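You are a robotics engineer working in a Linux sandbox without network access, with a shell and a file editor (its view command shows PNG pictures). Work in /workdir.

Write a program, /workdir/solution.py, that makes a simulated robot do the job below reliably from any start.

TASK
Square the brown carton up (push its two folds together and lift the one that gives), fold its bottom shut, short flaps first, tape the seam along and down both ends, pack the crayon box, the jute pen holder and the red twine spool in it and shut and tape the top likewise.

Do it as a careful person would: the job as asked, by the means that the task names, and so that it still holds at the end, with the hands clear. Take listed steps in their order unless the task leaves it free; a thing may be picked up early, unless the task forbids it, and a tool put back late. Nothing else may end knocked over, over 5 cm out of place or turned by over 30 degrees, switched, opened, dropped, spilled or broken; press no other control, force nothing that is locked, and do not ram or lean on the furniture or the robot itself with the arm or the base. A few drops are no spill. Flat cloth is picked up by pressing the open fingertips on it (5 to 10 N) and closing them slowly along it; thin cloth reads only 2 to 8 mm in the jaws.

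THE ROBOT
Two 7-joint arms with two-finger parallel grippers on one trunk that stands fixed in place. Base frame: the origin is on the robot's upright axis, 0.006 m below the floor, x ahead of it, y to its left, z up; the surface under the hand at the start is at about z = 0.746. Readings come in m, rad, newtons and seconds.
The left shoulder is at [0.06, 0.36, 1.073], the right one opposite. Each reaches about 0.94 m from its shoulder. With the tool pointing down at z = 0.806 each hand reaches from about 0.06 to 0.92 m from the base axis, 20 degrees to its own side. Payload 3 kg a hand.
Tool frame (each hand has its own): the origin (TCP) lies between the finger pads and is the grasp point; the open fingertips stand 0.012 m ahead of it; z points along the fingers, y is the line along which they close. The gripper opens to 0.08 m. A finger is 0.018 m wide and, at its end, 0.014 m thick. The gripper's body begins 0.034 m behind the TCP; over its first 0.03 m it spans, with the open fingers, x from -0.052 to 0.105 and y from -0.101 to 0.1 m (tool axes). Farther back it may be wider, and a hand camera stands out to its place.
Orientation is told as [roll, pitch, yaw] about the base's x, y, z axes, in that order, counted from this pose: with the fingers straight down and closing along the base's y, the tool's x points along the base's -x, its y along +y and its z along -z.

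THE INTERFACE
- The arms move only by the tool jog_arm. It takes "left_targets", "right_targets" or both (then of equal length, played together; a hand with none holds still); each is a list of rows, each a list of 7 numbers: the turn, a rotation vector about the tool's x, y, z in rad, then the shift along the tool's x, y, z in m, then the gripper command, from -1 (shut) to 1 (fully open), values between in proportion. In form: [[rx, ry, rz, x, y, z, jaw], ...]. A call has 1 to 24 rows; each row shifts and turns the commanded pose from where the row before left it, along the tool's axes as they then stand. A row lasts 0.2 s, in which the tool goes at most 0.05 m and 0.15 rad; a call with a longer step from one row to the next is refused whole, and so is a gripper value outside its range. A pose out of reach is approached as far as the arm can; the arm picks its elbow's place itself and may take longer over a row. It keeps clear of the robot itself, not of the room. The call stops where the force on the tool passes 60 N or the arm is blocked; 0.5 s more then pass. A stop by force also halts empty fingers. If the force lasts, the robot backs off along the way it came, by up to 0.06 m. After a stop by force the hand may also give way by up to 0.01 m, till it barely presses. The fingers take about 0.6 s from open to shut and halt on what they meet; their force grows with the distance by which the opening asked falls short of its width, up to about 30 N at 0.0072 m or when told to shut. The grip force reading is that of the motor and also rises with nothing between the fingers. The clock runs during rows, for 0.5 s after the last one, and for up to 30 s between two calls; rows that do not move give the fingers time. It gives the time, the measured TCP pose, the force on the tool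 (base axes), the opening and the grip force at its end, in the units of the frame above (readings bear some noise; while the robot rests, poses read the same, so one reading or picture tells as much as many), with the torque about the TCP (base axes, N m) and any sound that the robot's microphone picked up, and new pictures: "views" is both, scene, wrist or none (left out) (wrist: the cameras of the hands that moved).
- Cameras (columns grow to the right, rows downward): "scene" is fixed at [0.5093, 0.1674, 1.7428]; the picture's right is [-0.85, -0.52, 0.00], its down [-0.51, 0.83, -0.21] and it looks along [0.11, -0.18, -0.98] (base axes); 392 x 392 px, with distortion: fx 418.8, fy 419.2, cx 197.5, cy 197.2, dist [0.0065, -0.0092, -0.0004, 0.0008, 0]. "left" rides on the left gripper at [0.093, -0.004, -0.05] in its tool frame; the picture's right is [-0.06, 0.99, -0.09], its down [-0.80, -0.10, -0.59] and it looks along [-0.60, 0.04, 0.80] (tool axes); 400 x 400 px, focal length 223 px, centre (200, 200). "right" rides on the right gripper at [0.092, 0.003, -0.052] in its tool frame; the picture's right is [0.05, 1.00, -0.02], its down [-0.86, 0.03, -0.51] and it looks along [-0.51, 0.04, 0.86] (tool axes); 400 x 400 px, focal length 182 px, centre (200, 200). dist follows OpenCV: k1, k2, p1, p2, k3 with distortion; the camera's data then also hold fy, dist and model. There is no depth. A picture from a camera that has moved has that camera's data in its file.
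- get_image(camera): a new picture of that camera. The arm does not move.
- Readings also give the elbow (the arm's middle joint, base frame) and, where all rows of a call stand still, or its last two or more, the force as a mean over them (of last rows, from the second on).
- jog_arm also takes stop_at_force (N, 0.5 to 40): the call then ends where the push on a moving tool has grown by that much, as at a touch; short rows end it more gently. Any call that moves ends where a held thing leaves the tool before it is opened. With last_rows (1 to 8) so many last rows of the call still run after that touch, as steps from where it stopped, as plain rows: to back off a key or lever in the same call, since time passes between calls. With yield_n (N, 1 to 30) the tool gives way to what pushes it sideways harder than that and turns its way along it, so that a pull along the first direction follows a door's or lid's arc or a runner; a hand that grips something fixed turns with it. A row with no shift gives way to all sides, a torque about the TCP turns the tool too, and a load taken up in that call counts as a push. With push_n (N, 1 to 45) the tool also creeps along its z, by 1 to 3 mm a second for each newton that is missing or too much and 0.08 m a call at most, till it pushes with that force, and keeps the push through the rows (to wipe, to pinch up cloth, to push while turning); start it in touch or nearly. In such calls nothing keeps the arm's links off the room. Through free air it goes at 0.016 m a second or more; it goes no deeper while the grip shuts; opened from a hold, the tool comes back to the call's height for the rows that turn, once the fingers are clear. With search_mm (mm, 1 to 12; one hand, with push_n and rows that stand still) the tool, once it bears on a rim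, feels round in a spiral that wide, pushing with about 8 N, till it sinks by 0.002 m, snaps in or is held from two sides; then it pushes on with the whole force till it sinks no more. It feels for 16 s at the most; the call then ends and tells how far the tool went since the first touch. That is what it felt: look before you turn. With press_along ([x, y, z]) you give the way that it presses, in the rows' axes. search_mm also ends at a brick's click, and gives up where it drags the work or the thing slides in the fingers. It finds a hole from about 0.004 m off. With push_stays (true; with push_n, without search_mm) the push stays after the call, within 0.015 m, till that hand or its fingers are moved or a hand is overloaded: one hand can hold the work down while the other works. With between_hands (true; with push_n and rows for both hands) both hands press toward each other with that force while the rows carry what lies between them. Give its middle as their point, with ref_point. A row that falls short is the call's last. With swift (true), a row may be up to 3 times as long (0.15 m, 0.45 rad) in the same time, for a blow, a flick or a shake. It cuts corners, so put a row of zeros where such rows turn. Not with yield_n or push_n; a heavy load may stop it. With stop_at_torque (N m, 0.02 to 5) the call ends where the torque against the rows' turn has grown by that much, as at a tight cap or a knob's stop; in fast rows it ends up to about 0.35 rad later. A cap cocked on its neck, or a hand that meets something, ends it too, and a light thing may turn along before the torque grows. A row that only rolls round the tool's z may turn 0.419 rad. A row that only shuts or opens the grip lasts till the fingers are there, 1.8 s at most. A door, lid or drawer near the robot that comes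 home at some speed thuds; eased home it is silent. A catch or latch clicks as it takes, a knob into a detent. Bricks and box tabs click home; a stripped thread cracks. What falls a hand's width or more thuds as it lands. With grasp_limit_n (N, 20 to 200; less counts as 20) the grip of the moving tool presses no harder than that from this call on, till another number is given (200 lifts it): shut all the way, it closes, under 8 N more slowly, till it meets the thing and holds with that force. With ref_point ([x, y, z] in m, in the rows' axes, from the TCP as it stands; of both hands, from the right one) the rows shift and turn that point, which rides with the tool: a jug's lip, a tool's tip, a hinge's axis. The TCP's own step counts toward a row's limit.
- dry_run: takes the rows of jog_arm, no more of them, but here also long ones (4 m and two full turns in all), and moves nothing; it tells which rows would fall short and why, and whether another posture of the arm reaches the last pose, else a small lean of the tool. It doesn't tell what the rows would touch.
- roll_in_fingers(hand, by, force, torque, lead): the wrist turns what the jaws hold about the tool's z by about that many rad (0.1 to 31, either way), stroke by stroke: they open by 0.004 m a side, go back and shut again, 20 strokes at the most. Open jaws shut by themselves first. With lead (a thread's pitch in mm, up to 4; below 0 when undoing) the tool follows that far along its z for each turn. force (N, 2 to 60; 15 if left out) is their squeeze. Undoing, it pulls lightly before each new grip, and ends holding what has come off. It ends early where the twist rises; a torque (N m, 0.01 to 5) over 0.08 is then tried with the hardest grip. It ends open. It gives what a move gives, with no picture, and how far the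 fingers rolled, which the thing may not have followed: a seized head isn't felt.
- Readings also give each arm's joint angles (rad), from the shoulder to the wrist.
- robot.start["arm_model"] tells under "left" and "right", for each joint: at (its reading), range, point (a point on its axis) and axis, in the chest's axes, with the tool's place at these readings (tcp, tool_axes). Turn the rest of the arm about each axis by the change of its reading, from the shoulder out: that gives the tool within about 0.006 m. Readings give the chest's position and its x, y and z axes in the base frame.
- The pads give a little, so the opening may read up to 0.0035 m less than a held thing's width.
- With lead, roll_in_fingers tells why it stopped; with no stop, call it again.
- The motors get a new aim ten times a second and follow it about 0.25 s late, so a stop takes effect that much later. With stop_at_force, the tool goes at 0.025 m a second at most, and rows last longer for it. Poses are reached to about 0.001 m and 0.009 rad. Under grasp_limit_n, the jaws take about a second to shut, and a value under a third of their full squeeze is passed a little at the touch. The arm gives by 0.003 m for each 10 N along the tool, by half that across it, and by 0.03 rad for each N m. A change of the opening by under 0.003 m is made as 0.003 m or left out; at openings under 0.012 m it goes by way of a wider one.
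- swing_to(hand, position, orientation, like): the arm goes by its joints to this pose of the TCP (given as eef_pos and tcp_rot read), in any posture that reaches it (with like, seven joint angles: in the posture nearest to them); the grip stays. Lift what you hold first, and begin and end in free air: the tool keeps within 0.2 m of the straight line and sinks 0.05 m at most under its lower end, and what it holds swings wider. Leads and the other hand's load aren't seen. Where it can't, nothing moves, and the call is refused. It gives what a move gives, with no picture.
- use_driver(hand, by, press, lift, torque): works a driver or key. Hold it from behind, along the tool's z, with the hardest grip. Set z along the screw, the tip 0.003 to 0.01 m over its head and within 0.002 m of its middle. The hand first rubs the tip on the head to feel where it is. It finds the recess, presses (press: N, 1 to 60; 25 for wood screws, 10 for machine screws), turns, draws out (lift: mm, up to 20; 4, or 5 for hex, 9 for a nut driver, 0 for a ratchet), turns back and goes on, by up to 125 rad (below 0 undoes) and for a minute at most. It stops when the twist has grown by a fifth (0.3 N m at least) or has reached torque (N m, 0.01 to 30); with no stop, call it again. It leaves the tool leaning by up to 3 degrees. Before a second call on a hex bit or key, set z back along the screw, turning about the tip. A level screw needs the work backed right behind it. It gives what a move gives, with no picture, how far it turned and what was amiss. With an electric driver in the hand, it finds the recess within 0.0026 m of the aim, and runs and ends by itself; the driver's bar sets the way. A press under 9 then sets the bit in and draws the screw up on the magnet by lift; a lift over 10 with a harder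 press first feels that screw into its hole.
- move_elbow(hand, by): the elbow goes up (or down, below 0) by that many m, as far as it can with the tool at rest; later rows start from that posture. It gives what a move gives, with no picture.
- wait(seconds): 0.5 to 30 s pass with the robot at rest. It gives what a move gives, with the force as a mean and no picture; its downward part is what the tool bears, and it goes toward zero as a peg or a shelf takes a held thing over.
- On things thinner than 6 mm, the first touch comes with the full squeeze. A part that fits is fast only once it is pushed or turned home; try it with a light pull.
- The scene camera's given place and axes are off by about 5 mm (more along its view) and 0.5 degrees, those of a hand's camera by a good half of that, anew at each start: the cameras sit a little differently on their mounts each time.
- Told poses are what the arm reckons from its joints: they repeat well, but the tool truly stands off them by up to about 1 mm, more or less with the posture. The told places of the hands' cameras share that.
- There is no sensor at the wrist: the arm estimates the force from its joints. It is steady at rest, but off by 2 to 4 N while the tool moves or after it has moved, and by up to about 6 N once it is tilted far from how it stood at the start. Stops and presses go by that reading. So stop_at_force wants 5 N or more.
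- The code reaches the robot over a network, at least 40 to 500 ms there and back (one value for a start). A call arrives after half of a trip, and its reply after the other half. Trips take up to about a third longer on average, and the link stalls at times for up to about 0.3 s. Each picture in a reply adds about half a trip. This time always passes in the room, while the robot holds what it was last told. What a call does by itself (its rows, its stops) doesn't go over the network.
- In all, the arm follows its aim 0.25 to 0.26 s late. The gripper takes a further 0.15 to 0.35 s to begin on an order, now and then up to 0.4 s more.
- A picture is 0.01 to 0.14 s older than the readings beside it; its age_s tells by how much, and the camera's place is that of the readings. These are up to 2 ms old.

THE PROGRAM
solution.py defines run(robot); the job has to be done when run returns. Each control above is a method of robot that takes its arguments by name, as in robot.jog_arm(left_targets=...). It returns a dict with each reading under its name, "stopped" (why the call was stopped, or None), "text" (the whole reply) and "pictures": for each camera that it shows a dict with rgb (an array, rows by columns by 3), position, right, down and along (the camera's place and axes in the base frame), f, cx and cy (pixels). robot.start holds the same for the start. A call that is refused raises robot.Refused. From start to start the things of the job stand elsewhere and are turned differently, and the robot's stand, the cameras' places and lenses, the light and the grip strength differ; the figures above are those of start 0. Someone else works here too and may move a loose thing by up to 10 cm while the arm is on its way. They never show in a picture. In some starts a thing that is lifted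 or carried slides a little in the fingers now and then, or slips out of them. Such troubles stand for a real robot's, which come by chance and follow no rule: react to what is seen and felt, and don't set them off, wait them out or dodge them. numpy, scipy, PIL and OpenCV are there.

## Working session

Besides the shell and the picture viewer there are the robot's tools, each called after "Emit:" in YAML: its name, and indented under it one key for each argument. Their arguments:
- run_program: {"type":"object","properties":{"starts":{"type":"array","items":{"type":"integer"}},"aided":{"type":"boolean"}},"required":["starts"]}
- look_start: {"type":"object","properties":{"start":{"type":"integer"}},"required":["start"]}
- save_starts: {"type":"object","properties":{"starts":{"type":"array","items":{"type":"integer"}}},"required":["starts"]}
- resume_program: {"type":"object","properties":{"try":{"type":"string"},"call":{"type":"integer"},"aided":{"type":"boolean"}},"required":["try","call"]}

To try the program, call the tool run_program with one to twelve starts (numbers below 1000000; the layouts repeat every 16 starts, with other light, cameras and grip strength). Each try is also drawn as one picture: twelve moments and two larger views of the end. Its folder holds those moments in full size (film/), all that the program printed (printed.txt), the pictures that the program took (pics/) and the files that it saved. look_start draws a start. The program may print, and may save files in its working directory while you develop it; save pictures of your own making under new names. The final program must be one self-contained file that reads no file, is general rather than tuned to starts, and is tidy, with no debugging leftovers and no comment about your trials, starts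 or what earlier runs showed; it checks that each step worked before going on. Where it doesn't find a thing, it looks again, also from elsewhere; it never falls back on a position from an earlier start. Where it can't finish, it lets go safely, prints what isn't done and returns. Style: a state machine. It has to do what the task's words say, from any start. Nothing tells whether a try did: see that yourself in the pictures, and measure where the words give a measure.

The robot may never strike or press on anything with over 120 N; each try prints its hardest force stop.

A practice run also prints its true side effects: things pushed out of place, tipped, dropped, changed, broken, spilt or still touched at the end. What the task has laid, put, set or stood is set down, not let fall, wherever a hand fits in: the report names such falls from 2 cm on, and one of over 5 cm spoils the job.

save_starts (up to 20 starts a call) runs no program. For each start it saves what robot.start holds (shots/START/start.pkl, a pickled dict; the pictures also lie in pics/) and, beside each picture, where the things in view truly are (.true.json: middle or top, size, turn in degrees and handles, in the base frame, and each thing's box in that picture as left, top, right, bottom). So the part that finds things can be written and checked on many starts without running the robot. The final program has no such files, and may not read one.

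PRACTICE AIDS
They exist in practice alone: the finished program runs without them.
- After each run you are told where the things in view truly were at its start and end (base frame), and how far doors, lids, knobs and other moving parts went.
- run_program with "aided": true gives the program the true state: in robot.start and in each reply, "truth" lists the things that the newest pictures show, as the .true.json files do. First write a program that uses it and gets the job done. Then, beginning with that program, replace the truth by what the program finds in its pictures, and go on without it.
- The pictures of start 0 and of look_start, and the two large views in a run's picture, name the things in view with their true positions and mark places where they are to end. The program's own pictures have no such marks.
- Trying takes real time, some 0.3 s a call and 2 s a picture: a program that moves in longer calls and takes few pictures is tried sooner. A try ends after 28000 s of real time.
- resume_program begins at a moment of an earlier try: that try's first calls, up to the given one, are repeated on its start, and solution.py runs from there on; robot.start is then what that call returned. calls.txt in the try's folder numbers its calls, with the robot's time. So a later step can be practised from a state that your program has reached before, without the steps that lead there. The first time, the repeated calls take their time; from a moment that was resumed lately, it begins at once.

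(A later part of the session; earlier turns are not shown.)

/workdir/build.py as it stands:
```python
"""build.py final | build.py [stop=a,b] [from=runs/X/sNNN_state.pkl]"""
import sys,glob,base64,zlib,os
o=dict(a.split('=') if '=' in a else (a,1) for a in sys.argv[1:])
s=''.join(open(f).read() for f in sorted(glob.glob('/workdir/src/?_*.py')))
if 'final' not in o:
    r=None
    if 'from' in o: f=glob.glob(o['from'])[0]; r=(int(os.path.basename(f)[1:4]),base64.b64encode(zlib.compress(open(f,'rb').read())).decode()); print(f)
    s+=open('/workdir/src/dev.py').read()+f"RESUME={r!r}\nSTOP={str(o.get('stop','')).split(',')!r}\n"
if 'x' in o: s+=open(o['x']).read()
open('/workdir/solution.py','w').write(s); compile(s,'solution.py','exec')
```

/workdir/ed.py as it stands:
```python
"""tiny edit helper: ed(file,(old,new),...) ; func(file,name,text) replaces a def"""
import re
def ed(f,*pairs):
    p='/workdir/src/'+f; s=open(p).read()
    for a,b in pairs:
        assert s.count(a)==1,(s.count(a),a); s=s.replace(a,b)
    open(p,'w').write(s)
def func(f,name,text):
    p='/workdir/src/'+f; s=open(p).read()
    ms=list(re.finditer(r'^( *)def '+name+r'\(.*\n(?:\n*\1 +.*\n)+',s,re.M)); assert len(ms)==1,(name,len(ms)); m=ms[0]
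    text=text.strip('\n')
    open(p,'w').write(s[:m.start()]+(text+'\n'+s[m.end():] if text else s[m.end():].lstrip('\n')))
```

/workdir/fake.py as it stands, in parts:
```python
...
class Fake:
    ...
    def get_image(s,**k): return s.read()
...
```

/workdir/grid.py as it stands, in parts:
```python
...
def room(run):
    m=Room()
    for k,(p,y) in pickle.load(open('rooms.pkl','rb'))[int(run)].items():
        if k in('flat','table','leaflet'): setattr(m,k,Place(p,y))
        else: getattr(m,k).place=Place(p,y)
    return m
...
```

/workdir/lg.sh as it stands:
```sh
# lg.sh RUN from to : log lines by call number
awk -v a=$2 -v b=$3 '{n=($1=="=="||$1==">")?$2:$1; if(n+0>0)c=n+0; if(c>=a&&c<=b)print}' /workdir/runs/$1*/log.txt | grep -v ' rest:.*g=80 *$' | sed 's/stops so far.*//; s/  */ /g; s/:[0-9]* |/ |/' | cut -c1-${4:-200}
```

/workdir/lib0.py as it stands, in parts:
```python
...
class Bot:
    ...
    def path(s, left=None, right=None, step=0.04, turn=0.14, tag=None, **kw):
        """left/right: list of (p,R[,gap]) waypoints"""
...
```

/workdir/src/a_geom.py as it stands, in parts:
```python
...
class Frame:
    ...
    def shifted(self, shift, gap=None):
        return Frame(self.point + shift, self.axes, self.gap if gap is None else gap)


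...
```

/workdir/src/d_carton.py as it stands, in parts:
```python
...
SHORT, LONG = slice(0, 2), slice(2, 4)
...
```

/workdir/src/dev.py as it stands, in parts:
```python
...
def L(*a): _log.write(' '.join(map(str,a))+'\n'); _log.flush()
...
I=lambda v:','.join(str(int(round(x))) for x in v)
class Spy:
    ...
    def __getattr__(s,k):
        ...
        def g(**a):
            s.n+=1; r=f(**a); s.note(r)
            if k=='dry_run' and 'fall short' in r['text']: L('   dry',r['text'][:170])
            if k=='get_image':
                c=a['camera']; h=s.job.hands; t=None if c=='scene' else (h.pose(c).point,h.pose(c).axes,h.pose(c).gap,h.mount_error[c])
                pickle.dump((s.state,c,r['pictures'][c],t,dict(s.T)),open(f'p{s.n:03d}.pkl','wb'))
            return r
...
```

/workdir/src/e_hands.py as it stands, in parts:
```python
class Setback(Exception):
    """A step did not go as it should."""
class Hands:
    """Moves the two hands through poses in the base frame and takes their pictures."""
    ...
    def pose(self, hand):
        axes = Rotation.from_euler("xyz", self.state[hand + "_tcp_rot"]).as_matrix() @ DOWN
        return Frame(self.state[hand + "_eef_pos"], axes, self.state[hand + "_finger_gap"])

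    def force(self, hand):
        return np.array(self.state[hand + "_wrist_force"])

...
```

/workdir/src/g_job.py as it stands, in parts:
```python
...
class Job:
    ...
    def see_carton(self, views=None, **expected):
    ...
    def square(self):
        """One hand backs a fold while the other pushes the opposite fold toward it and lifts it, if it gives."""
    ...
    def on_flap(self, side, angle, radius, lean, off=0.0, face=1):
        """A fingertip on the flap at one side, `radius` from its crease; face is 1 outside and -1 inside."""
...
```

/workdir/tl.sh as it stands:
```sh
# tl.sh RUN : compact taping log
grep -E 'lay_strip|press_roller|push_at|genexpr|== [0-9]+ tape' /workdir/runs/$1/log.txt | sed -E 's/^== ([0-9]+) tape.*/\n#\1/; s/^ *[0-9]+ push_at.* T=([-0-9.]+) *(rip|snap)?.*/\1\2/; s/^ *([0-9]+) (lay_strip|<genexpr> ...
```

Emit:
run_program:
  starts: [24,25,27,28,29,30,31,32]
  aided: true

```text
start 24: the program ran to its end; ended at 212 s after 115 calls; force stops 1, the hardest at 60 N; side effects: none; picture: runs/065_start24/film.png
truly, at the start (base frame, m): brown carton middle [0.493, -0.445, 0.733], turned -132.0 degrees; crayon box middle [0.751, -0.341, 0.742], turned -10.0 degrees; brown carton inside top [0.458, -0.413, 0.81], turned -132.0 degrees; jute pen holder middle [0.569, -0.279, 0.765], turned 153.0 degrees; red twine spool middle [0.693, -0.146, 0.753], turned 11.0 degrees; brown carton back bottom flap middle [0.324, -0.494, 0.742], turned to 0.0 degrees (shut 90.0, open 0.0); brown carton back wall middle [0.392, -0.556, 0.742], turned to 178.0 degrees (shut 90.0, open 0.0); brown carton right bottom flap middle [0.304, -0.523, 0.735], turned to -0.0 degrees (shut 90.0, open 0.0); brown carton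 right wall middle [0.368, -0.582, 0.735], turned to 2.0 degrees (shut 90.0, open 0.0); brown carton back top flap middle [0.46, -0.617, 0.742], turned to 0.0 degrees (shut 90.0, open 0.0); brown carton front bottom flap middle [0.425, -0.383, 0.733], turned to 0.0 degrees (shut 90.0, open 0.0); brown carton right top flap middle [0.433, -0.64, 0.735], turned to -0.0 degrees (shut 90.0, open 0.0); brown carton left bottom flap middle [0.451, -0.36, 0.739], turned to 0.0 degrees (shut 90.0, open 0.0); brown carton left wall middle [0.516, -0.419, 0.739], turned to 2.0 degrees (shut 90.0, open 0.0); brown carton front top flap middle [0.56, -0.506, 0.733], turned to 0.0 degrees (shut 90.0, open 0.0); brown carton left top flap middle [0.581, -0.477, 0.739], turned to 0.0 degrees (shut 90.0, open 0.0)
truly, at the end (base frame, m): brown carton middle [0.545, -0.298, 0.733], turned -87.0 degrees; crayon box middle [0.751, -0.341, 0.742], turned -10.0 degrees; jute pen holder middle [0.734, -0.221, 0.765], turned 153.0 degrees; red twine spool middle [0.708, -0.117, 0.753], turned 10.0 degrees; brown carton back wall middle [0.548, -0.34, 0.881], turned to 106.3 degrees (shut 90.0, open 0.0); brown carton left wall middle [0.54, -0.207, 0.807], turned to 73.7 degrees (shut 90.0, open 0.0); brown carton back bottom flap middle [0.456, -0.345, 0.881], turned to 0.0 degrees (shut 90.0, open 0.0); brown carton back top flap middle [0.639, -0.335, 0.881], turned to 0.0 degrees (shut 90.0, open 0.0); brown carton left bottom flap middle [0.453, -0.212, 0.807], turned to 0.0 degrees (shut 90.0, open 0.0); brown carton right wall middle [0.553, -0.43, 0.806], turned to 73.7 degrees (shut 90.0, open 0.0); brown carton left top flap middle [0.628, -0.202, 0.807], turned to 0.0 degrees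 (shut 90.0, open 0.0); brown carton right bottom flap middle [0.465, -0.435, 0.806], turned to -0.0 degrees (shut 90.0, open 0.0); brown carton right top flap middle [0.64, -0.425, 0.806], turned to -0.0 degrees (shut 90.0, open 0.0); brown carton front bottom flap middle [0.454, -0.303, 0.733], turned to 0.1 degrees (shut 90.0, open 0.0); carton leaflet middle [0.72, -0.707, 0.864], turned -129.0 degrees
truly, parts that move: brown carton back bottom flap turns from 90 (shut) to 0 (open) degrees: 0 at the start, 0 to 0 on the way, 0 at the end; brown carton back wall turns from 90 (shut) to 0 (open) degrees: 178 at the start, 85.1 to 178 on the way, 106.3 at the end; brown carton right bottom flap turns from 90 (shut) to 0 (open) degrees: -0 at the start, -0 to -0 on the way, -0 at the end; brown carton right wall turns from 90 (shut) to 0 (open) degrees: 2 at the start, 2 to 94.9 on the way, 73.7 at the end; brown carton back top flap turns from 90 (shut) to 0 (open) degrees: 0 at the start, 0 to 0 on the way, 0 at the end; brown carton front bottom flap turns from 90 (shut) to 0 (open) degrees: 0 at the start, 0 to 0.1 on the way, 0.1 at the end; brown carton right top flap turns from 90 (shut) to 0 (open) degrees: -0 at the start, -0 to -0 on the way, -0 at the end; brown carton left bottom flap turns from 90 (shut) to 0 (open) degrees: 0 at the start, 0 to 0 on the way, 0 at the end

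start 25: the program ran to its end; ended at 300 s after 153 calls; force stops 0; side effects: none; picture: runs/065_start25/film.png
truly, at the start (base frame, m): brown carton middle [0.494, -0.051, 0.743], turned -87.0 degrees; crayon box middle [0.675, 0.24, 0.754], turned -153.0 degrees; brown carton inside top [0.447, -0.053, 0.82], turned -87.0 degrees; jute pen holder middle [0.54, 0.223, 0.777], turned 162.0 degrees; red twine spool middle [0.486, 0.124, 0.763], turned -13.0 degrees; brown carton back top flap middle [0.594, -0.195, 0.752], turned to 0.0 degrees (shut 90.0, open 0.0); brown carton right top flap middle [0.592, -0.23, 0.746], turned to -0.0 degrees (shut 90.0, open 0.0); brown carton back wall middle [0.503, -0.2, 0.752], turned to 178.0 degrees (shut 90.0, open 0.0); carton leaflet middle [0.833, -0.125, 0.874], turned -95.0 degrees; brown carton right wall middle [0.505, -0.236, 0.746], turned to 2.0 degrees (shut 90.0, open 0.0); brown carton front top flap middle [0.585, -0.045, 0.743], turned to 0.0 degrees (shut 90.0, open 0.0); red tape gun middle [0.536, -0.422, 0.77], turned 64.0 degrees; brown carton left top flap middle [0.579, -0.01, 0.75], turned to 0.0 degrees (shut 90.0, open 0.0); brown carton back bottom flap middle [0.412, -0.206, 0.752], turned to 0.0 degrees (shut 90.0, open 0.0); brown carton right bottom flap middle [0.417, -0.24, 0.746], turned to -0.0 degrees (shut 90.0, open 0.0); brown carton left wall middle [0.492, -0.016, 0.75], turned to 2.0 degrees (shut 90.0, open 0.0)
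truly, at the end (base frame, m): brown carton middle [0.387, 0.043, 0.87], turned -94.0 degrees; crayon box middle [0.695, 0.233, 0.754], turned -135.0 degrees; brown carton inside top [0.463, 0.037, 0.917], turned -94.0 degrees; jute pen holder middle [0.401, 0.318, 0.777], turned 161.0 degrees; red twine spool middle [0.526, 0.369, 0.763], turned -13.0 degrees; brown carton front bottom flap middle [0.386, 0.043, 0.962], turned to -1.4 degrees (shut 90.0, open 0.0); brown carton left bottom flap middle [0.467, 0.12, 0.95], turned to 37.3 degrees (shut 90.0, open 0.0); brown carton right bottom flap middle [0.458, -0.058, 0.95], turned to 37.1 degrees (shut 90.0, open 0.0); brown carton left wall middle [0.471, 0.143, 0.87], turned to 85.4 degrees (shut 90.0, open 0.0); brown carton right wall middle [0.454, -0.08, 0.87], turned to 85.4 degrees (shut 90.0, open 0.0); brown carton back bottom flap middle [0.54, 0.02, 0.962], turned to -1.5 degrees (shut 90.0, open 0.0); brown carton back wall middle [0.539, 0.02, 0.87], turned to 94.6 degrees (shut 90.0, open 0.0); brown carton left top flap middle [0.471, 0.143, 0.783], turned to -0.0 degrees (shut 90.0, open 0.0); brown carton right top flap middle [0.454, -0.08, 0.783], turned to -0.0 degrees (shut 90.0, open 0.0); brown carton front top flap middle [0.388, 0.043, 0.779], turned to 1.5 degrees (shut 90.0, open 0.0); brown carton back top flap middle [0.538, 0.02, 0.779], turned to 0.7 degrees (shut 90.0, open 0.0)
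truly, parts that move: brown carton back top flap turns from 90 (shut) to 0 (open) degrees: 0 at the start, 0 to 1.4 on the way, 0.7 at the end; brown carton right top flap turns from 90 (shut) to 0 (open) degrees: -0 at the start, -0 to -0 on the way, -0 at the end; brown carton back wall turns from 90 (shut) to 0 (open) degrees: 178 at the start, 87 to 178 on the way, 94.6 at the end; brown carton right wall turns from 90 (shut) to 0 (open) degrees: 2 at the start, 2 to 93 on the way, 85.4 at the end; brown carton front top flap turns from 90 (shut) to 0 (open) degrees: 0 at the start, 0 to 1.6 on the way, 1.5 at the end; brown carton left top flap turns from 90 (shut) to 0 (open) degrees: 0 at the start, 0 to 0 on the way, -0 at the end; brown carton back bottom flap turns from 90 (shut) to 0 (open) degrees: 0 at the start, -1.6 to 0 on the way, -1.5 at the end; brown carton right bottom flap turns from 90 (shut) to 0 (open) degrees: -0 at the start, -0 to 72.2 on the way, 37.1 at the end

start 27: the program ran to its end; ended at 716 s after 367 calls; force stops 0; side effects: none; picture: runs/065_start27/film.png
truly, at the start (base frame, m): brown carton middle [0.604, 0.11, 0.74], turned -91.0 degrees; crayon box middle [0.735, 0.303, 0.75], turned -153.0 degrees; brown carton inside top [0.557, 0.11, 0.817], turned -91.0 degrees; jute pen holder middle [0.598, 0.411, 0.771], turned 32.0 degrees; red twine spool middle [0.477, 0.39, 0.76], turned 40.0 degrees; brown carton back wall middle [0.603, -0.04, 0.75], turned to 178.0 degrees (shut 90.0, open 0.0); brown carton back bottom flap middle [0.511, -0.039, 0.75], turned to 0.0 degrees (shut 90.0, open 0.0); brown carton right wall middle [0.602, -0.076, 0.743], turned to 2.0 degrees (shut 90.0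, open 0.0); brown carton right bottom flap middle [0.515, -0.075, 0.743], turned to -0.0 degrees (shut 90.0, open 0.0); brown carton back top flap middle [0.694, -0.041, 0.75], turned to 0.0 degrees (shut 90.0, open 0.0); brown carton front bottom flap middle [0.513, 0.11, 0.74], turned to 0.0 degrees (shut 90.0, open 0.0); brown carton right top flap middle [0.69, -0.076, 0.743], turned to -0.0 degrees (shut 90.0, open 0.0); brown carton left wall middle [0.604, 0.145, 0.747], turned to 2.0 degrees (shut 90.0, open 0.0); brown carton left bottom flap middle [0.517, 0.146, 0.747], turned to 0.0 degrees (shut 90.0, open 0.0); brown carton front top flap middle [0.695, 0.109, 0.74], turned to 0.0 degrees (shut 90.0, open 0.0); brown carton left top flap middle [0.692, 0.144, 0.747], turned to 0.0 degrees (shut 90.0, open 0.0)
truly, at the end (base frame, m): brown carton middle [0.566, 0.072, 0.794], turned -4.0 degrees; brown carton left top flap middle [0.49, 0.002, 0.843], turned to 90.3 degrees (shut 90.0, open 0.0); brown carton front top flap middle [0.563, 0.034, 0.847], turned to 90.4 degrees (shut 90.0, open 0.0); brown carton back top flap middle [0.565, -0.043, 0.847], turned to 90.3 degrees (shut 90.0, open 0.0); brown carton back wall middle [0.562, -0.081, 0.794], turned to 92.5 degrees (shut 90.0, open 0.0); brown carton left wall middle [0.452, 0.003, 0.794], turned to 87.5 degrees (shut 90.0, open 0.0); brown carton right top flap middle [0.637, -0.011, 0.842], turned to 90.5 degrees (shut 90.0, open 0.0); brown carton right wall middle [0.675, -0.012, 0.794], turned to 87.5 degrees (shut 90.0, open 0.0); red tape gun middle [0.7, -0.274, 0.768], turned 61.0 degrees
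truly, parts that move: brown carton back wall turns from 90 (shut) to 0 (open) degrees: 178 at the start, 86.2 to 178 on the way, 92.5 at the end; brown carton back bottom flap turns from 90 (shut) to 0 (open) degrees: 0 at the start, -0.1 to 90.3 on the way, 90 at the end; brown carton right wall turns from 90 (shut) to 0 (open) degrees: 2 at the start, 2 to 93.9 on the way, 87.5 at the end; brown carton right bottom flap turns from 90 (shut) to 0 (open) degrees: -0 at the start, -0 to 170.8 on the way, 89.7 at the end; brown carton back top flap turns from 90 (shut) to 0 (open) degrees: 0 at the start, -96.8 to 90.3 on the way, 90.3 at the end; brown carton front bottom flap turns from 90 (shut) to 0 (open) degrees: 0 at the start, 0 to 90.3 on the way, 90 at the end; brown carton right top flap turns from 90 (shut) to 0 (open) degrees: -0 at the start, -0 to 172 on the way, 90.5 at the end; brown carton left wall turns from 90 (shut) to 0 (open) degrees: 2 at the start, 2 to 93.8 on the way, 87.5 at the end

start 28: the program ran to its end; ended at 224 s after 111 calls; force stops 0; side effects: none; picture: runs/065_start28/film.png
truly, at the start (base frame, m): brown carton middle [0.654, 0.095, 0.743], turned -73.0 degrees; crayon box middle [0.799, 0.305, 0.753], turned -97.0 degrees; brown carton inside top [0.609, 0.081, 0.819], turned -73.0 degrees; jute pen holder middle [0.647, 0.431, 0.776], turned 128.0 degrees; red twine spool middle [0.542, 0.292, 0.763], turned 97.0 degrees; brown carton back bottom flap middle [0.611, -0.075, 0.752], turned to 0.0 degrees (shut 90.0, open 0.0); brown carton front bottom flap middle [0.567, 0.068, 0.743], turned to 0.0 degrees (shut 90.0, open 0.0); brown carton left bottom flap middle [0.56, 0.103, 0.749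], turned to 0.0 degrees (shut 90.0, open 0.0); brown carton right bottom flap middle [0.625, -0.108, 0.745], turned to -0.0 degrees (shut 90.0, open 0.0); brown carton back wall middle [0.698, -0.049, 0.752], turned to 178.0 degrees (shut 90.0, open 0.0); brown carton left wall middle [0.644, 0.128, 0.749], turned to 2.0 degrees (shut 90.0, open 0.0); brown carton right wall middle [0.708, -0.083, 0.745], turned to 2.0 degrees (shut 90.0, open 0.0); brown carton back top flap middle [0.785, -0.022, 0.752], turned to 0.0 degrees (shut 90.0, open 0.0); brown carton front top flap middle [0.742, 0.121, 0.743], turned to 0.0 degrees (shut 90.0, open 0.0); brown carton left top flap middle [0.728, 0.154, 0.749], turned to 0.0 degrees (shut 90.0, open 0.0); brown carton right top flap middle [0.792, -0.057, 0.745], turned to -0.0 degrees (shut 90.0, open 0.0)
truly, at the end (base frame, m): brown carton middle [0.555, 0.035, 0.87], turned -106.0 degrees; crayon box middle [0.757, 0.355, 0.753], turned -120.0 degrees; brown carton inside top [0.629, 0.013, 0.917], turned -106.0 degrees; jute pen holder middle [0.647, 0.431, 0.776], turned 128.0 degrees; red twine spool middle [0.542, 0.292, 0.763], turned 97.0 degrees; brown carton front bottom flap middle [0.554, 0.035, 0.961], turned to -1.5 degrees (shut 90.0, open 0.0); brown carton left bottom flap middle [0.651, 0.093, 0.949], turned to 39.9 degrees (shut 90.0, open 0.0); brown carton right bottom flap middle [0.604, -0.076, 0.949], turned to 38.5 degrees (shut 90.0, open 0.0); brown carton left wall middle [0.659, 0.117, 0.87], turned to 86.5 degrees (shut 90.0, open 0.0); brown carton right wall middle [0.596, -0.098, 0.87], turned to 86.5 degrees (shut 90.0, open 0.0); brown carton back bottom flap middle [0.701, -0.017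, 0.961], turned to -1.5 degrees (shut 90.0, open 0.0); brown carton back wall middle [0.7, -0.016, 0.87], turned to 93.5 degrees (shut 90.0, open 0.0); brown carton left top flap middle [0.659, 0.117, 0.783], turned to 0.0 degrees (shut 90.0, open 0.0); brown carton right top flap middle [0.596, -0.098, 0.783], turned to -0.0 degrees (shut 90.0, open 0.0); brown carton front top flap middle [0.556, 0.035, 0.779], turned to 1.3 degrees (shut 90.0, open 0.0); brown carton back top flap middle [0.7, -0.016, 0.779], turned to -0.1 degrees (shut 90.0, open 0.0)
truly, parts that move: brown carton back bottom flap turns from 90 (shut) to 0 (open) degrees: 0 at the start, -1.8 to 0 on the way, -1.5 at the end; brown carton front bottom flap turns from 90 (shut) to 0 (open) degrees: 0 at the start, -1.8 to 0.1 on the way, -1.5 at the end; brown carton left bottom flap turns from 90 (shut) to 0 (open) degrees: 0 at the start, 0 to 77.2 on the way, 39.9 at the end; brown carton right bottom flap turns from 90 (shut) to 0 (open) degrees: -0 at the start, -0 to 73.6 on the way, 38.5 at the end; brown carton back wall turns from 90 (shut) to 0 (open) degrees: 178 at the start, 85.9 to 178 on the way, 93.5 at the end; brown carton left wall turns from 90 (shut) to 0 (open) degrees: 2 at the start, 2 to 94.1 on the way, 86.5 at the end; brown carton right wall turns from 90 (shut) to 0 (open) degrees: 2 at the start, 2 to 94.1 on the way, 86.5 at the end; brown carton back top flap turns from 90 (shut) to 0 (open) degrees: 0 at the start, -0.3 to 0.7 on the way, -0.1 at the end

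start 29: the program ran to its end; ended at 763 s after 381 calls; force stops 0; side effects: none; picture: runs/065_start29/film.png
truly, at the start (base frame, m): brown carton middle [0.646, -0.039, 0.746], turned -77.0 degrees; crayon box middle [0.804, 0.195, 0.756], turned -46.0 degrees; brown carton inside top [0.6, -0.049, 0.822], turned -77.0 degrees; jute pen holder middle [0.722, 0.261, 0.776], turned 104.0 degrees; red twine spool middle [0.628, 0.21, 0.765], turned 102.0 degrees; brown carton back wall middle [0.679, -0.185, 0.755], turned to 178.0 degrees (shut 90.0, open 0.0); brown carton right wall middle [0.687, -0.22, 0.748], turned to 2.0 degrees (shut 90.0, open 0.0); brown carton back bottom flap middle [0.59, -0.205, 0.755], turned to 0.0 degrees (shut 90.0, open 0.0); brown carton right bottom flap middle [0.602, -0.239, 0.748], turned to -0.0 degrees (shut 90.0, open 0.0); brown carton back top flap middle [0.768, -0.165, 0.755], turned to 0.0 degrees (shut 90.0, open 0.0); brown carton right top flap middle [0.772, -0.2, 0.748], turned to -0.0 degrees (shut 90.0, open 0.0); red tape gun middle [0.675, -0.434, 0.773], turned -5.0 degrees; brown carton front bottom flap middle [0.557, -0.059, 0.746], turned to 0.0 degrees (shut 90.0, open 0.0); brown carton left wall middle [0.638, -0.005, 0.752], turned to 2.0 degrees (shut 90.0, open 0.0); brown carton front top flap middle [0.735, -0.019, 0.746], turned to 0.0 degrees (shut 90.0, open 0.0); brown carton left bottom flap middle [0.553, -0.024, 0.752], turned to 0.0 degrees (shut 90.0, open 0.0)
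truly, at the end (base frame, m): brown carton middle [0.621, 0.061, 0.799], turned -12.0 degrees; brown carton left top flap middle [0.537, 0.002, 0.848], turned to 90.0 degrees (shut 90.0, open 0.0); brown carton front top flap middle [0.613, 0.023, 0.852], turned to 90.3 degrees (shut 90.0, open 0.0); brown carton back top flap middle [0.603, -0.054, 0.852], turned to 90.3 degrees (shut 90.0, open 0.0); brown carton left wall middle [0.499, 0.008, 0.799], turned to 87.4 degrees (shut 90.0, open 0.0); brown carton back wall middle [0.595, -0.091, 0.799], turned to 92.6 degrees (shut 90.0, open 0.0); brown carton right top flap middle [0.68, -0.032, 0.848], turned to 90.1 degrees (shut 90.0, open 0.0); brown carton right wall middle [0.718, -0.039, 0.799], turned to 87.4 degrees (shut 90.0, open 0.0)
truly, parts that move: brown carton back wall turns from 90 (shut) to 0 (open) degrees: 178 at the start, 79.8 to 178 on the way, 92.6 at the end; brown carton right wall turns from 90 (shut) to 0 (open) degrees: 2 at the start, 2 to 100.2 on the way, 87.4 at the end; brown carton back bottom flap turns from 90 (shut) to 0 (open) degrees: 0 at the start, -0.3 to 90.4 on the way, 90 at the end; brown carton right bottom flap turns from 90 (shut) to 0 (open) degrees: -0 at the start, -0 to 172 on the way, 89.7 at the end; brown carton back top flap turns from 90 (shut) to 0 (open) degrees: 0 at the start, -96.1 to 90.3 on the way, 90.3 at the end; brown carton right top flap turns from 90 (shut) to 0 (open) degrees: -0 at the start, -0 to 170.9 on the way, 90.1 at the end; brown carton front bottom flap turns from 90 (shut) to 0 (open) degrees: 0 at the start, -0.2 to 90.3 on the way, 90 at the end; brown carton left wall turns from 90 (shut) to 0 (open) degrees: 2 at the start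, 2 to 100.2 on the way, 87.4 at the end

start 30: the program ran to its end; ended at 224 s after 121 calls; force stops 0; side effects: none; picture: runs/065_start30/film.png
truly, at the start (base frame, m): brown carton middle [0.571, 0.155, 0.741], turned -36.0 degrees; crayon box middle [0.637, 0.43, 0.751], turned 94.0 degrees; brown carton inside top [0.543, 0.117, 0.818], turned -36.0 degrees; jute pen holder middle [0.413, 0.312, 0.776], turned -19.0 degrees; red twine spool middle [0.508, 0.422, 0.761], turned -61.0 degrees; brown carton left bottom flap middle [0.491, 0.105, 0.747], turned to 0.0 degrees (shut 90.0, open 0.0); brown carton front bottom flap middle [0.517, 0.081, 0.741], turned to 0.0 degrees (shut 90.0, open 0.0); brown carton left wall middle [0.542, 0.175, 0.747], turned to 2.0 degrees (shut 90.0, open 0.0); brown carton back bottom flap middle [0.638, -0.008, 0.75], turned to 0.0 degrees (shut 90.0, open 0.0); brown carton right bottom flap middle [0.668, -0.025, 0.744], turned to -0.0 degrees (shut 90.0, open 0.0); brown carton back wall middle [0.692, 0.066, 0.75], turned to 178.0 degrees (shut 90.0, open 0.0); brown carton left top flap middle [0.594, 0.246, 0.747], turned to 0.0 degrees (shut 90.0, open 0.0); brown carton front top flap middle [0.625, 0.228, 0.741], turned to 0.0 degrees (shut 90.0, open 0.0); brown carton back top flap middle [0.746, 0.14, 0.75], turned to 0.0 degrees (shut 90.0, open 0.0); red tape gun middle [0.578, -0.313, 0.768], turned 56.0 degrees
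truly, at the end (base frame, m): brown carton middle [0.44, 0.012, 0.868], turned -89.0 degrees; crayon box middle [0.637, 0.43, 0.751], turned 94.0 degrees; brown carton inside top [0.517, 0.014, 0.915], turned -89.0 degrees; jute pen holder middle [0.413, 0.312, 0.776], turned -19.0 degrees; red twine spool middle [0.508, 0.422, 0.761], turned -61.0 degrees; brown carton left bottom flap middle [0.513, 0.098, 0.948], turned to 37.0 degrees (shut 90.0, open 0.0); brown carton front bottom flap middle [0.439, 0.012, 0.96], turned to -1.4 degrees (shut 90.0, open 0.0); brown carton right bottom flap middle [0.52, -0.08, 0.948], turned to 36.6 degrees (shut 90.0, open 0.0); brown carton left wall middle [0.514, 0.121, 0.868], turned to 85.8 degrees (shut 90.0, open 0.0); brown carton right wall middle [0.52, -0.103, 0.868], turned to 85.8 degrees (shut 90.0, open 0.0); brown carton back bottom flap middle [0.595, 0.005, 0.96], turned to -1.4 degrees (shut 90.0, open 0.0); brown carton back wall middle [0.594, 0.005, 0.868], turned to 94.2 degrees (shut 90.0, open 0.0); brown carton left top flap middle [0.514, 0.121, 0.781], turned to 0.0 degrees (shut 90.0, open 0.0); brown carton right top flap middle [0.519, -0.103, 0.781], turned to -0.0 degrees (shut 90.0, open 0.0); brown carton front top flap middle [0.441, 0.013, 0.777], turned to 1.4 degrees (shut 90.0, open 0.0); brown carton back top flap middle [0.593, 0.005, 0.777], turned to 0.9 degrees (shut 90.0, open 0.0)
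truly, parts that move: brown carton left bottom flap turns from 90 (shut) to 0 (open) degrees: 0 at the start, 0 to 71.9 on the way, 37 at the end; brown carton front bottom flap turns from 90 (shut) to 0 (open) degrees: 0 at the start, -2.1 to 0.1 on the way, -1.4 at the end; brown carton left wall turns from 90 (shut) to 0 (open) degrees: 2 at the start, 2 to 93.8 on the way, 85.8 at the end; brown carton back bottom flap turns from 90 (shut) to 0 (open) degrees: 0 at the start, -1.9 to 0.1 on the way, -1.4 at the end; brown carton right bottom flap turns from 90 (shut) to 0 (open) degrees: -0 at the start, -0 to 71.8 on the way, 36.6 at the end; brown carton back wall turns from 90 (shut) to 0 (open) degrees: 178 at the start, 86.2 to 178 on the way, 94.2 at the end; brown carton left top flap turns from 90 (shut) to 0 (open) degrees: 0 at the start, 0 to 0 on the way, 0 at the end; brown carton front top flap turns from 90 (shut) to 0 (open) degrees: 0 at the start, 0 to 1.6 on the way, 1.4 at the end

start 31: the program ran to its end; ended at 782 s after 370 calls; force stops 0; side effects: none; picture: runs/065_start31/film.png
truly, at the start (base frame, m): brown carton middle [0.633, 0.046, 0.734], turned -106.0 degrees; crayon box middle [0.828, 0.285, 0.743], turned 17.0 degrees; brown carton inside top [0.588, 0.059, 0.811], turned -106.0 degrees; jute pen holder middle [0.645, 0.431, 0.768], turned -83.0 degrees; red twine spool middle [0.587, 0.244, 0.754], turned 166.0 degrees; brown carton back bottom flap middle [0.505, -0.074, 0.743], turned to 0.0 degrees (shut 90.0, open 0.0); brown carton right bottom flap middle [0.499, -0.109, 0.737], turned to -0.0 degrees (shut 90.0, open 0.0); brown carton back wall middle [0.593, -0.098, 0.743],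 turned to 178.0 degrees (shut 90.0, open 0.0); brown carton right wall middle [0.583, -0.132, 0.737], turned to 2.0 degrees (shut 90.0, open 0.0); brown carton front bottom flap middle [0.545, 0.071, 0.734], turned to 0.0 degrees (shut 90.0, open 0.0); brown carton left bottom flap middle [0.559, 0.103, 0.741], turned to 0.0 degrees (shut 90.0, open 0.0); brown carton back top flap middle [0.681, -0.123, 0.743], turned to 0.0 degrees (shut 90.0, open 0.0); brown carton right top flap middle [0.667, -0.156, 0.737], turned to -0.0 degrees (shut 90.0, open 0.0); brown carton left wall middle [0.643, 0.08, 0.741], turned to 2.0 degrees (shut 90.0, open 0.0); brown carton front top flap middle [0.721, 0.021, 0.734], turned to 0.0 degrees (shut 90.0, open 0.0); brown carton left top flap middle [0.727, 0.056, 0.741], turned to 0.0 degrees (shut 90.0, open 0.0)
truly, at the end (base frame, m): brown carton middle [0.599, 0.077, 0.787], turned -9.0 degrees; brown carton left top flap middle [0.517, 0.014, 0.836], turned to 90.4 degrees (shut 90.0, open 0.0); brown carton front top flap middle [0.593, 0.039, 0.84], turned to 90.4 degrees (shut 90.0, open 0.0); brown carton back top flap middle [0.586, -0.038, 0.84], turned to 90.3 degrees (shut 90.0, open 0.0); brown carton left wall middle [0.479, 0.019, 0.787], turned to 87.5 degrees (shut 90.0, open 0.0); brown carton back wall middle [0.58, -0.075, 0.787], turned to 92.5 degrees (shut 90.0, open 0.0); brown carton right top flap middle [0.662, -0.013, 0.836], turned to 91.0 degrees (shut 90.0, open 0.0); red tape gun middle [0.712, -0.287, 0.761], turned 13.0 degrees
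truly, parts that move: brown carton back bottom flap turns from 90 (shut) to 0 (open) degrees: 0 at the start, -0.1 to 90.3 on the way, 90 at the end; brown carton right bottom flap turns from 90 (shut) to 0 (open) degrees: -0 at the start, -0 to 158.4 on the way, 89.7 at the end; brown carton back wall turns from 90 (shut) to 0 (open) degrees: 178 at the start, 82.3 to 178 on the way, 92.5 at the end; brown carton right wall turns from 90 (shut) to 0 (open) degrees: 2 at the start, 2 to 97.7 on the way, 87.5 at the end; brown carton front bottom flap turns from 90 (shut) to 0 (open) degrees: 0 at the start, 0 to 90.4 on the way, 90 at the end; brown carton left bottom flap turns from 90 (shut) to 0 (open) degrees: 0 at the start, 0 to 172 on the way, 89.7 at the end; brown carton back top flap turns from 90 (shut) to 0 (open) degrees: 0 at the start, -96.9 to 90.4 on the way, 90.3 at the end; brown carton right top flap turns from 90 (shut) to 0 (open) degrees: -0 at the start, -0 to 171.3 on the way, 91 at the end

start 32: the program ran to its end; ended at 792 s after 403 calls; force stops 0; side effects: none; picture: runs/065_start32/film.png
truly, at the start (base frame, m): brown carton middle [0.586, -0.062, 0.749], turned -90.0 degrees; crayon box middle [0.729, 0.243, 0.759], turned 90.0 degrees; brown carton inside top [0.539, -0.062, 0.826], turned -90.0 degrees; jute pen holder middle [0.517, 0.197, 0.781], turned 66.0 degrees; red twine spool middle [0.627, 0.295, 0.768], turned -64.0 degrees; brown carton back wall middle [0.587, -0.212, 0.757], turned to 178.0 degrees (shut 90.0, open 0.0); brown carton right wall middle [0.587, -0.247, 0.751], turned to 2.0 degrees (shut 90.0, open 0.0); brown carton back top flap middle [0.679, -0.211, 0.757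], turned to 0.0 degrees (shut 90.0, open 0.0); brown carton right top flap middle [0.675, -0.246, 0.751], turned to -0.0 degrees (shut 90.0, open 0.0); red tape gun middle [0.582, -0.392, 0.775], turned -57.0 degrees; brown carton back bottom flap middle [0.496, -0.212, 0.757], turned to 0.2 degrees (shut 90.0, open 0.0); brown carton right bottom flap middle [0.5, -0.247, 0.751], turned to -0.0 degrees (shut 90.0, open 0.0); brown carton front top flap middle [0.678, -0.061, 0.749], turned to 0.0 degrees (shut 90.0, open 0.0); brown carton left wall middle [0.586, -0.027, 0.755], turned to 2.0 degrees (shut 90.0, open 0.0); brown carton front bottom flap middle [0.495, -0.062, 0.749], turned to 0.0 degrees (shut 90.0, open 0.0); brown carton left top flap middle [0.673, -0.026, 0.755], turned to 0.0 degrees (shut 90.0, open 0.0)
truly, at the end (base frame, m): brown carton middle [0.556, 0.073, 0.801], turned -3.0 degrees; brown carton left top flap middle [0.482, 0.001, 0.85], turned to 90.4 degrees (shut 90.0, open 0.0); brown carton front top flap middle [0.554, 0.035, 0.854], turned to 90.4 degrees (shut 90.0, open 0.0); brown carton back top flap middle [0.557, -0.043, 0.854], turned to 90.3 degrees (shut 90.0, open 0.0); brown carton back wall middle [0.555, -0.081, 0.801], turned to 92.5 degrees (shut 90.0, open 0.0); brown carton left wall middle [0.444, 0.001, 0.801], turned to 87.5 degrees (shut 90.0, open 0.0); red tape gun middle [0.587, -0.392, 0.775], turned -58.0 degrees
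truly, parts that move: brown carton back wall turns from 90 (shut) to 0 (open) degrees: 178 at the start, 85 to 178 on the way, 92.5 at the end; brown carton right wall turns from 90 (shut) to 0 (open) degrees: 2 at the start, 2 to 95 on the way, 87.5 at the end; brown carton back top flap turns from 90 (shut) to 0 (open) degrees: 0 at the start, -97.2 to 90.4 on the way, 90.3 at the end; brown carton right top flap turns from 90 (shut) to 0 (open) degrees: -0 at the start, -0 to 172 on the way, 91.1 at the end; brown carton back bottom flap turns from 90 (shut) to 0 (open) degrees: 0.2 at the start, 0 to 90.3 on the way, 90 at the end; brown carton right bottom flap turns from 90 (shut) to 0 (open) degrees: -0 at the start, -0 to 170.8 on the way, 89.7 at the end; brown carton front top flap turns from 90 (shut) to 0 (open) degrees: 0 at the start, -97 to 90.4 on the way, 90.4 at the end; brown carton left wall turns from 90 (shut) to 0 (open) degrees: 2 at the start, 2 to 95 on the way, 87.5 at the end
```

```bash
cd /workdir && cat > sm.sh <<'E'
# sm.sh N : summary of last N runs
for d in $(ls -d /workdir/runs/*|sort -V|tail -$1); do echo "# $(basename $d) parks $(grep -c ' park:.*' $d/log.txt) $(grep tape_contrast $d/log.txt | awk '{n=split($4,a,","); m=99; for(i=1;i<=11;i++) if(a[i]+0<m) m=a[i]; printf "[%s: %s %s,%s %s,%s]",$2,m,a[12],a[13],a[14],a[15]}') snaps $(grep -o snap $d/log.txt | wc -l)"; awk '{n=($1=="=="||$1==">")?$2:$1; if(n+0>0)c=n+0} /^(!!|EXC|[A-Za-z]*Error)/{print "   ",c,$0}' $d/log.txt | sed 's/; the commanded pose.*//' | cut -c1-130; done
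E
bash sm.sh 8
```

```text
# 065_start24 parks 2  snaps 0
    70 !! stand_up: stopped in row 21 (left hand): the arm was blocked
    84 !! stand_up: stopped in row 21 (left hand): the arm was blocked (forearm on something outside)
    98 !! stand_up: stopped in row 21 (left hand): the force on the tool passed its limit at 60 N (the readings are from after the
    112 !! stand_up: stopped in row 21 (left hand): the arm was blocked
    115 !! Not done: squaring the carton, shutting and taping the bottom, packing the crayon box, packing the twine spool, packing
# 065_start25 parks 4  snaps 0
    109 !! fold_short: the short flaps bind
    122 !! fold_short: the short flaps bind
    135 !! fold_short: the short flaps bind
    148 !! fold_short: the short flaps bind
    153 !! Not done: shutting and taping the bottom, packing the crayon box, packing the twine spool, packing the pen holder, shut
# 065_start27 parks 2 [167: 25 30,29 13,11][367: 25 27,26 9,8] snaps 2
    367 !! Done.
# 065_start28 parks 1  snaps 0
    67 !! fold_short: the short flaps bind
    80 !! fold_short: the short flaps bind
    93 !! fold_short: the short flaps bind
    106 !! fold_short: the short flaps bind
    111 !! Not done: shutting and taping the bottom, packing the crayon box, packing the twine spool, packing the pen holder, shut
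# 065_start29 parks 2 [176: 21 24,25 11,9][381: 21 23,22 8,8] snaps 2
    381 !! Done.
# 065_start30 parks 1  snaps 0
    77 !! fold_short: the short flaps bind
    90 !! fold_short: the short flaps bind
    103 !! fold_short: the short flaps bind
    116 !! fold_short: the short flaps bind
    121 !! Not done: shutting and taping the bottom, packing the crayon box, packing the twine spool, packing the pen holder, shut
# 065_start31 parks 2 [170: 22 26,26 12,11][370: 23 23,23 9,6] snaps 2
    370 !! Done.
# 065_start32 parks 4 [203: 22 20,19 15,11][403: 22 19,19 7,7] snaps 2
    403 !! Done.
```

```bash
cd /workdir; for s in 25 27 28 29 30 31 32; do echo -n "$s: "; grep -m1 'fitted.*across' runs/065_start$s/log.txt | sed -E 's/.*across [0-9,-]+\/([-0-9.]+).*skew (-?[0-9]+).*err (.*)/yaw \1 skew \2 err \3 /' | tr '\n' ' '; grep -m1 '== [0-9]* fold_short' runs/065_start$s/log.txt | grep -o 'LW=[0-9]*' | tr '\n' ' ';  grep ' fold_short:' runs/065_start$s/log.txt | head -6 | sed -E 's/ *([0-9]+) fold_short:[0-9]+ \| l [^F]*F=([-0-9,]+)[^|]*\| r [^F]*F=([-0-9,]+) g=[0-9]+/\2 \3/; s/carton:[^/]*(\/[-0-9]*).*/\1/; s/wall.*//; s/ \(.*the com[a-z ]*/ /; s/RB=[0-9]*//' | tr '\n' '|' | sed 's/  */ /g'; echo; done; bash lg.sh 065_start24 69 72 250
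```

```text
25: yaw -6.8 skew 2 err 1,2  LW=89 -2,0,1 0,-1,2 |-2,2,7 1,-3,6 LB=42 LW=87 /-96|0,2,6 1,-4,6 row 9 LB=72 |!! fold_short: the short flaps bind|-1,0,0 1,1,3 |2,0,4 2,-3,3 LB=46 |
27: yaw -3.1 skew 0 err -1,0  LW=90 -1,-2,0 0,-1,2 |-2,-1,4 0,-4,5 LB=43 LW=89|1,-6,6 1,3,6 LB=126 |0,-7,5 3,5,3 LB=172 |0,-3,0 -1,0,0 LB=112 LW=87 /-96|-1,-1,0 2,-1,2 |
28: yaw -16.6 skew 3 err 2,-1  LW=86 -2,-2,-1 0,0,0 |-2,2,2 1,-4,4 LB=42 LW=87|0,-1,3 1,1,3 row 11 LB=77 |!! fold_short: the short flaps bind|0,-1,-1 0,-1,-1 |0,-1,-1 0,-1,0 LB=44 LW=86|
29: yaw -13.0 skew 3 err -2,-7  LW=83 1,1,-2 0,2,-1 |0,4,3 1,0,3 LB=43 LW=88 /-105|0,-8,2 0,7,6 LB=121 LW=87|0,-6,0 1,6,2 LB=165 LW=80 /-105|0,1,-2 0,1,-1 LB=91 LW=87 /-106|0,0,-1 0,0,-1 |
30: yaw 1.3 skew 2 err 1,-3  LW=87 0,-1,0 0,0,2 |-2,1,4 1,-5,3 LB=43 |0,-3,2 0,-3,2 row 9 LB=72 |!! fold_short: the short flaps bind|0,-1,0 -1,0,1 |-1,0,-1 0,-2,2 LB=46 LW=86|
31: yaw -9.3 skew 3 err 2,-1  LW=85 1,-2,1 0,0,-2 |0,3,3 0,-3,2 LB=43 LW=89 /-101|-2,-6,2 2,6,3 LB=124 LW=87|0,-7,1 1,9,3 LB=172 LW=83 |0,1,-1 0,0,-2 LB=99 LW=87 |1,1,0 2,-1,-1 |
32: yaw -0.8 skew 2 err 2,-2  LW=87 1,2,-1 -2,-2,-1 |1,3,2 3,-2,2 LB=42 LW=90 /-92|0,-3,5 0,5,4 LB=123 LW=89|0,-4,3 -3,5,3 LB=168 LW=86 /-92|1,1,0 0,-1,-1 LB=102 LW=87|1,1,-1 1,-2,-1 |
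 > 69 fitted 0.43 lying 544,-302,732/2.6 (0, 0, 0, 0) skew 14 moved 1,-20 err -1,-4
 70 roll_over | l 538,-156,921 e=1,-2,71 r=1 F=-2,0,1 g=30 | r 552,-482,914 e=0,-2,64 r=0 F=-3,0,-3 g=29 row 21 (left hand): the arm was blocked; the commanded pose carton:545,-298,733/-87 the left forearm leant on something, up to 38 N
!! stand_up: stopped in row 21 (left hand): the arm was blocked; the commanded pose is now the measured one
 71 retrace | l 537,-153,924 e=133,-16,-208 r=98 F=-4,1,0 g=30 | r 551,-480,928 e=130,-37,-204 r=98 F=-3,2,-1 g=29 row 2 (left hand): the arm was blocked; the commanded pose i the left forearm leant on something, up to 18 N
 72 let_go | l 538,-153,1032 F=-3,1,0 g=80 the left forearm leant on something, up to 11 N
```

```bash
cd /workdir && cat > /tmp/e.py <<'E'
import sys; sys.path.insert(0,'/workdir')
from ed import *
func('g_job.py','fold_short','''
    def fold_short(self):
        """Bends the short flaps far in, so that they spring back to about level.

        They bind on the long flaps if the carton has sprung out of square. Pushing off their middles works against that,
        and where they bind even so, the fingertips drag the carton square."""
        hands, carton = self.hands, self.carton
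        squaring = self.room.backed * (-1 if carton.upright else 1) * carton.place.ahead
        free = [(0, 0.055, 40), (15, 0.054, 40), (30, 0.052, 38), (45, 0.05, 35)]
        tight = [(60, 0.046, 32), (75, 0.042, 28), (90, 0.036, 20), (105, 0.032, 20), (120, 0.03, 20), (135, 0.03, 20)]
        deep = [(150, 0.03, 12), (166, 0.03, 8), (180, 0.03, 0)]

        def through(stations, drag=0.0):
            return lambda side: [self.on_flap(side, *s).shifted(side * (drag - 0.005) * squaring) for s in stations]

        hands.both(through([(0, 0.13, 30, 0.04), (0, 0.055, 40, 0.015)]))
        hands.both(through(free), step=0.006)
        for drag in DRAGS:
            hands.both(through(tight[:1], drag), step=0.003)
            if not hands.both(through(tight[1:], drag), step=0.005, stop_at_force=16):
                break
        else:
            raise Setback("the short flaps bind")
        hands.both(through(deep, drag), step=0.003)
        hands.both(through((tight + deep)[:1:-1] + [(90, 0.03, 25, 0.12)], drag), step=0.012)
        if min(self.see_carton(flaps=(95, 95, *carton.flaps[LONG])).flaps[SHORT]) < 70:
            raise Setback("a short flap sprang back")
        return self.turn_along
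''')
E
python3 /tmp/e.py; cat > x.py <<'E'

DRAGS=(0,0.008,0.016,0.024)
_b=Hands.both
def both(h,*a,**k):
    r=_b(h,*a,**k); T=h.robot.T
    L('@',*[T[k]['now'] for k in('left wall','left bottom flap','right bottom flap','front bottom flap') if k in T],T['brown carton']['yaw'],I(h.force('left')),I(h.force('right')),'STOP' if r else ''); return r
Hands.both=both
E
python3 build.py "from=$(ls runs/065_start30/s*fold_short.pkl|head -1)" x=x.py stop=turn_along,recover
```

```text
runs/065_start30/s074_fold_short.pkl
```

Emit:
resume_program:
  try: "065_start30"
  call: 74
  aided: true

```text
start 30: the program ran to its end; ended at 168 s after 13 calls; force stops 0; side effects: none; picture: runs/066_start30/film.png
truly, at the start (base frame, m): brown carton middle [0.571, 0.155, 0.741], turned -36.0 degrees; crayon box middle [0.637, 0.43, 0.751], turned 94.0 degrees; brown carton inside top [0.543, 0.117, 0.818], turned -36.0 degrees; jute pen holder middle [0.413, 0.312, 0.776], turned -19.0 degrees; red twine spool middle [0.508, 0.422, 0.761], turned -61.0 degrees; brown carton left bottom flap middle [0.491, 0.105, 0.747], turned to 0.0 degrees (shut 90.0, open 0.0); brown carton front bottom flap middle [0.517, 0.081, 0.741], turned to 0.0 degrees (shut 90.0, open 0.0); brown carton left wall middle [0.542, 0.175, 0.747], turned to 2.0 degrees (shut 90.0, open 0.0); brown carton back bottom flap middle [0.638, -0.008, 0.75], turned to 0.0 degrees (shut 90.0, open 0.0); brown carton right bottom flap middle [0.668, -0.025, 0.744], turned to -0.0 degrees (shut 90.0, open 0.0); brown carton back wall middle [0.692, 0.066, 0.75], turned to 178.0 degrees (shut 90.0, open 0.0); brown carton left top flap middle [0.594, 0.246, 0.747], turned to 0.0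 degrees (shut 90.0, open 0.0); brown carton front top flap middle [0.625, 0.228, 0.741], turned to 0.0 degrees (shut 90.0, open 0.0); brown carton back top flap middle [0.746, 0.14, 0.75], turned to 0.0 degrees (shut 90.0, open 0.0); red tape gun middle [0.578, -0.313, 0.768], turned 56.0 degrees
truly, at the end (base frame, m): brown carton middle [0.44, 0.025, 0.868], turned -96.0 degrees; crayon box middle [0.637, 0.43, 0.751], turned 94.0 degrees; brown carton inside top [0.517, 0.017, 0.915], turned -96.0 degrees; jute pen holder middle [0.413, 0.312, 0.776], turned -19.0 degrees; red twine spool middle [0.508, 0.422, 0.761], turned -61.0 degrees; brown carton front bottom flap middle [0.44, 0.025, 0.96], turned to -0.2 degrees (shut 90.0, open 0.0); brown carton right bottom flap middle [0.51, -0.061, 0.906], turned to 106.8 degrees (shut 90.0, open 0.0); brown carton left bottom flap middle [0.522, 0.089, 0.907], turned to 106.4 degrees (shut 90.0, open 0.0); brown carton right wall middle [0.505, -0.097, 0.868], turned to 87.3 degrees (shut 90.0, open 0.0); brown carton back bottom flap middle [0.592, 0.003, 0.96], turned to -0.2 degrees (shut 90.0, open 0.0); brown carton left wall middle [0.527, 0.125, 0.868], turned to 87.3 degrees (shut 90.0, open 0.0); brown carton back wall middle [0.592, 0.003, 0.868], turned to 92.7 degrees (shut 90.0, open 0.0); brown carton right top flap middle [0.505, -0.097, 0.781], turned to -0.0 degrees (shut 90.0, open 0.0); brown carton left top flap middle [0.527, 0.125, 0.781], turned to 0.0 degrees (shut 90.0, open 0.0); brown carton front top flap middle [0.441, 0.025, 0.777], turned to 1.0 degrees (shut 90.0, open 0.0); brown carton back top flap middle [0.592, 0.003, 0.777], turned to 1.2 degrees (shut 90.0, open 0.0)
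truly, parts that move: brown carton left bottom flap turns from 90 (shut) to 0 (open) degrees: 0 at the start, 0 to 172 on the way, 106.4 at the end; brown carton front bottom flap turns from 90 (shut) to 0 (open) degrees: 0 at the start, -0.2 to 0.1 on the way, -0.2 at the end; brown carton left wall turns from 90 (shut) to 0 (open) degrees: 2 at the start, 2 to 93.8 on the way, 87.3 at the end; brown carton back bottom flap turns from 90 (shut) to 0 (open) degrees: 0 at the start, -0.2 to 0.1 on the way, -0.2 at the end; brown carton right bottom flap turns from 90 (shut) to 0 (open) degrees: -0 at the start, -0 to 172 on the way, 106.8 at the end; brown carton back wall turns from 90 (shut) to 0 (open) degrees: 178 at the start, 86.2 to 178 on the way, 92.7 at the end; brown carton left top flap turns from 90 (shut) to 0 (open) degrees: 0 at the start, 0 to 0 on the way, 0 at the end; brown carton front top flap turns from 90 (shut) to 0 (open) degrees: 0 at the start, 0 to 1.6 on the way, 1 at the end
```

```bash
cd /workdir && grep -E '^(@|EXC|!!)' runs/066*/log.txt | cut -c1-100
```

```text
@ 86.9 0.0 -0.0 0.1 -89.0 0,-3,0 -1,-2,1 
@ 87.3 42.3 43.3 0.1 -91.0 -1,1,3 0,-4,2 
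@ 87.4 56.2 57.0 0.1 -91.0 -1,0,7 2,-1,6 
@ 87.4 73.8 73.5 -0.2 -91.0 0,-2,3 1,-2,4 STOP
@ 92.0 59.9 60.9 -0.2 -95.0 0,2,1 0,-4,1 
@ 91.6 131.6 131.3 -0.2 -94.0 2,-9,2 -1,6,5 
@ 90.5 172.0 172.0 -0.2 -94.0 0,-9,5 -1,7,6 
@ 87.3 106.4 106.8 -0.2 -96.0 -2,-1,0 -2,-1,0 
!! Not done: shutting and taping the bottom, packing the crayon box, packing the twine spool, packin
```

```bash
cd /workdir; sed -i 's/for drag in DRAGS:/for drag in (0, 0.0055, 0.01):/' src/g_job.py && sed -i "s/            s.n+=1; r=f(\*\*a); s.note(r)/            s.n+=1; r=f(**a); s.note(r)\n            if 'left_elbow' in r: open('joints.txt','a').write(f\"{s.n} {r['left_joint angles']} {r['left_elbow']} {r['right_joint angles']} {r['right_elbow']}\\\\n\")/" src/dev.py && cat > x.py <<'E'

def run(robot):
    s=robot.start; L(s['left_joint angles'],s['left_elbow'],s['left_eef_pos'])
    for c in ('scene','left','right'): pickle.dump(('x',c,robot.get_image(camera=c)['pictures'][c],None,{}),open(f'p00{len(c)+(c[0]=="s")}.pkl','wb'))
E
python3 build.py x=x.py; sed -n 64,72p runs/065_start24/calls.txt | cut -c1-150
```

```text
64 134.4 s jog_arm
65 137.2 s jog_arm
66 139.2 s swing_to
67 141.5 s swing_to
68 141.6 s get_image
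69 141.7 s get_image
70 147.1 s jog_arm
71 148.1 s jog_arm
72 149.8 s jog_arm
```

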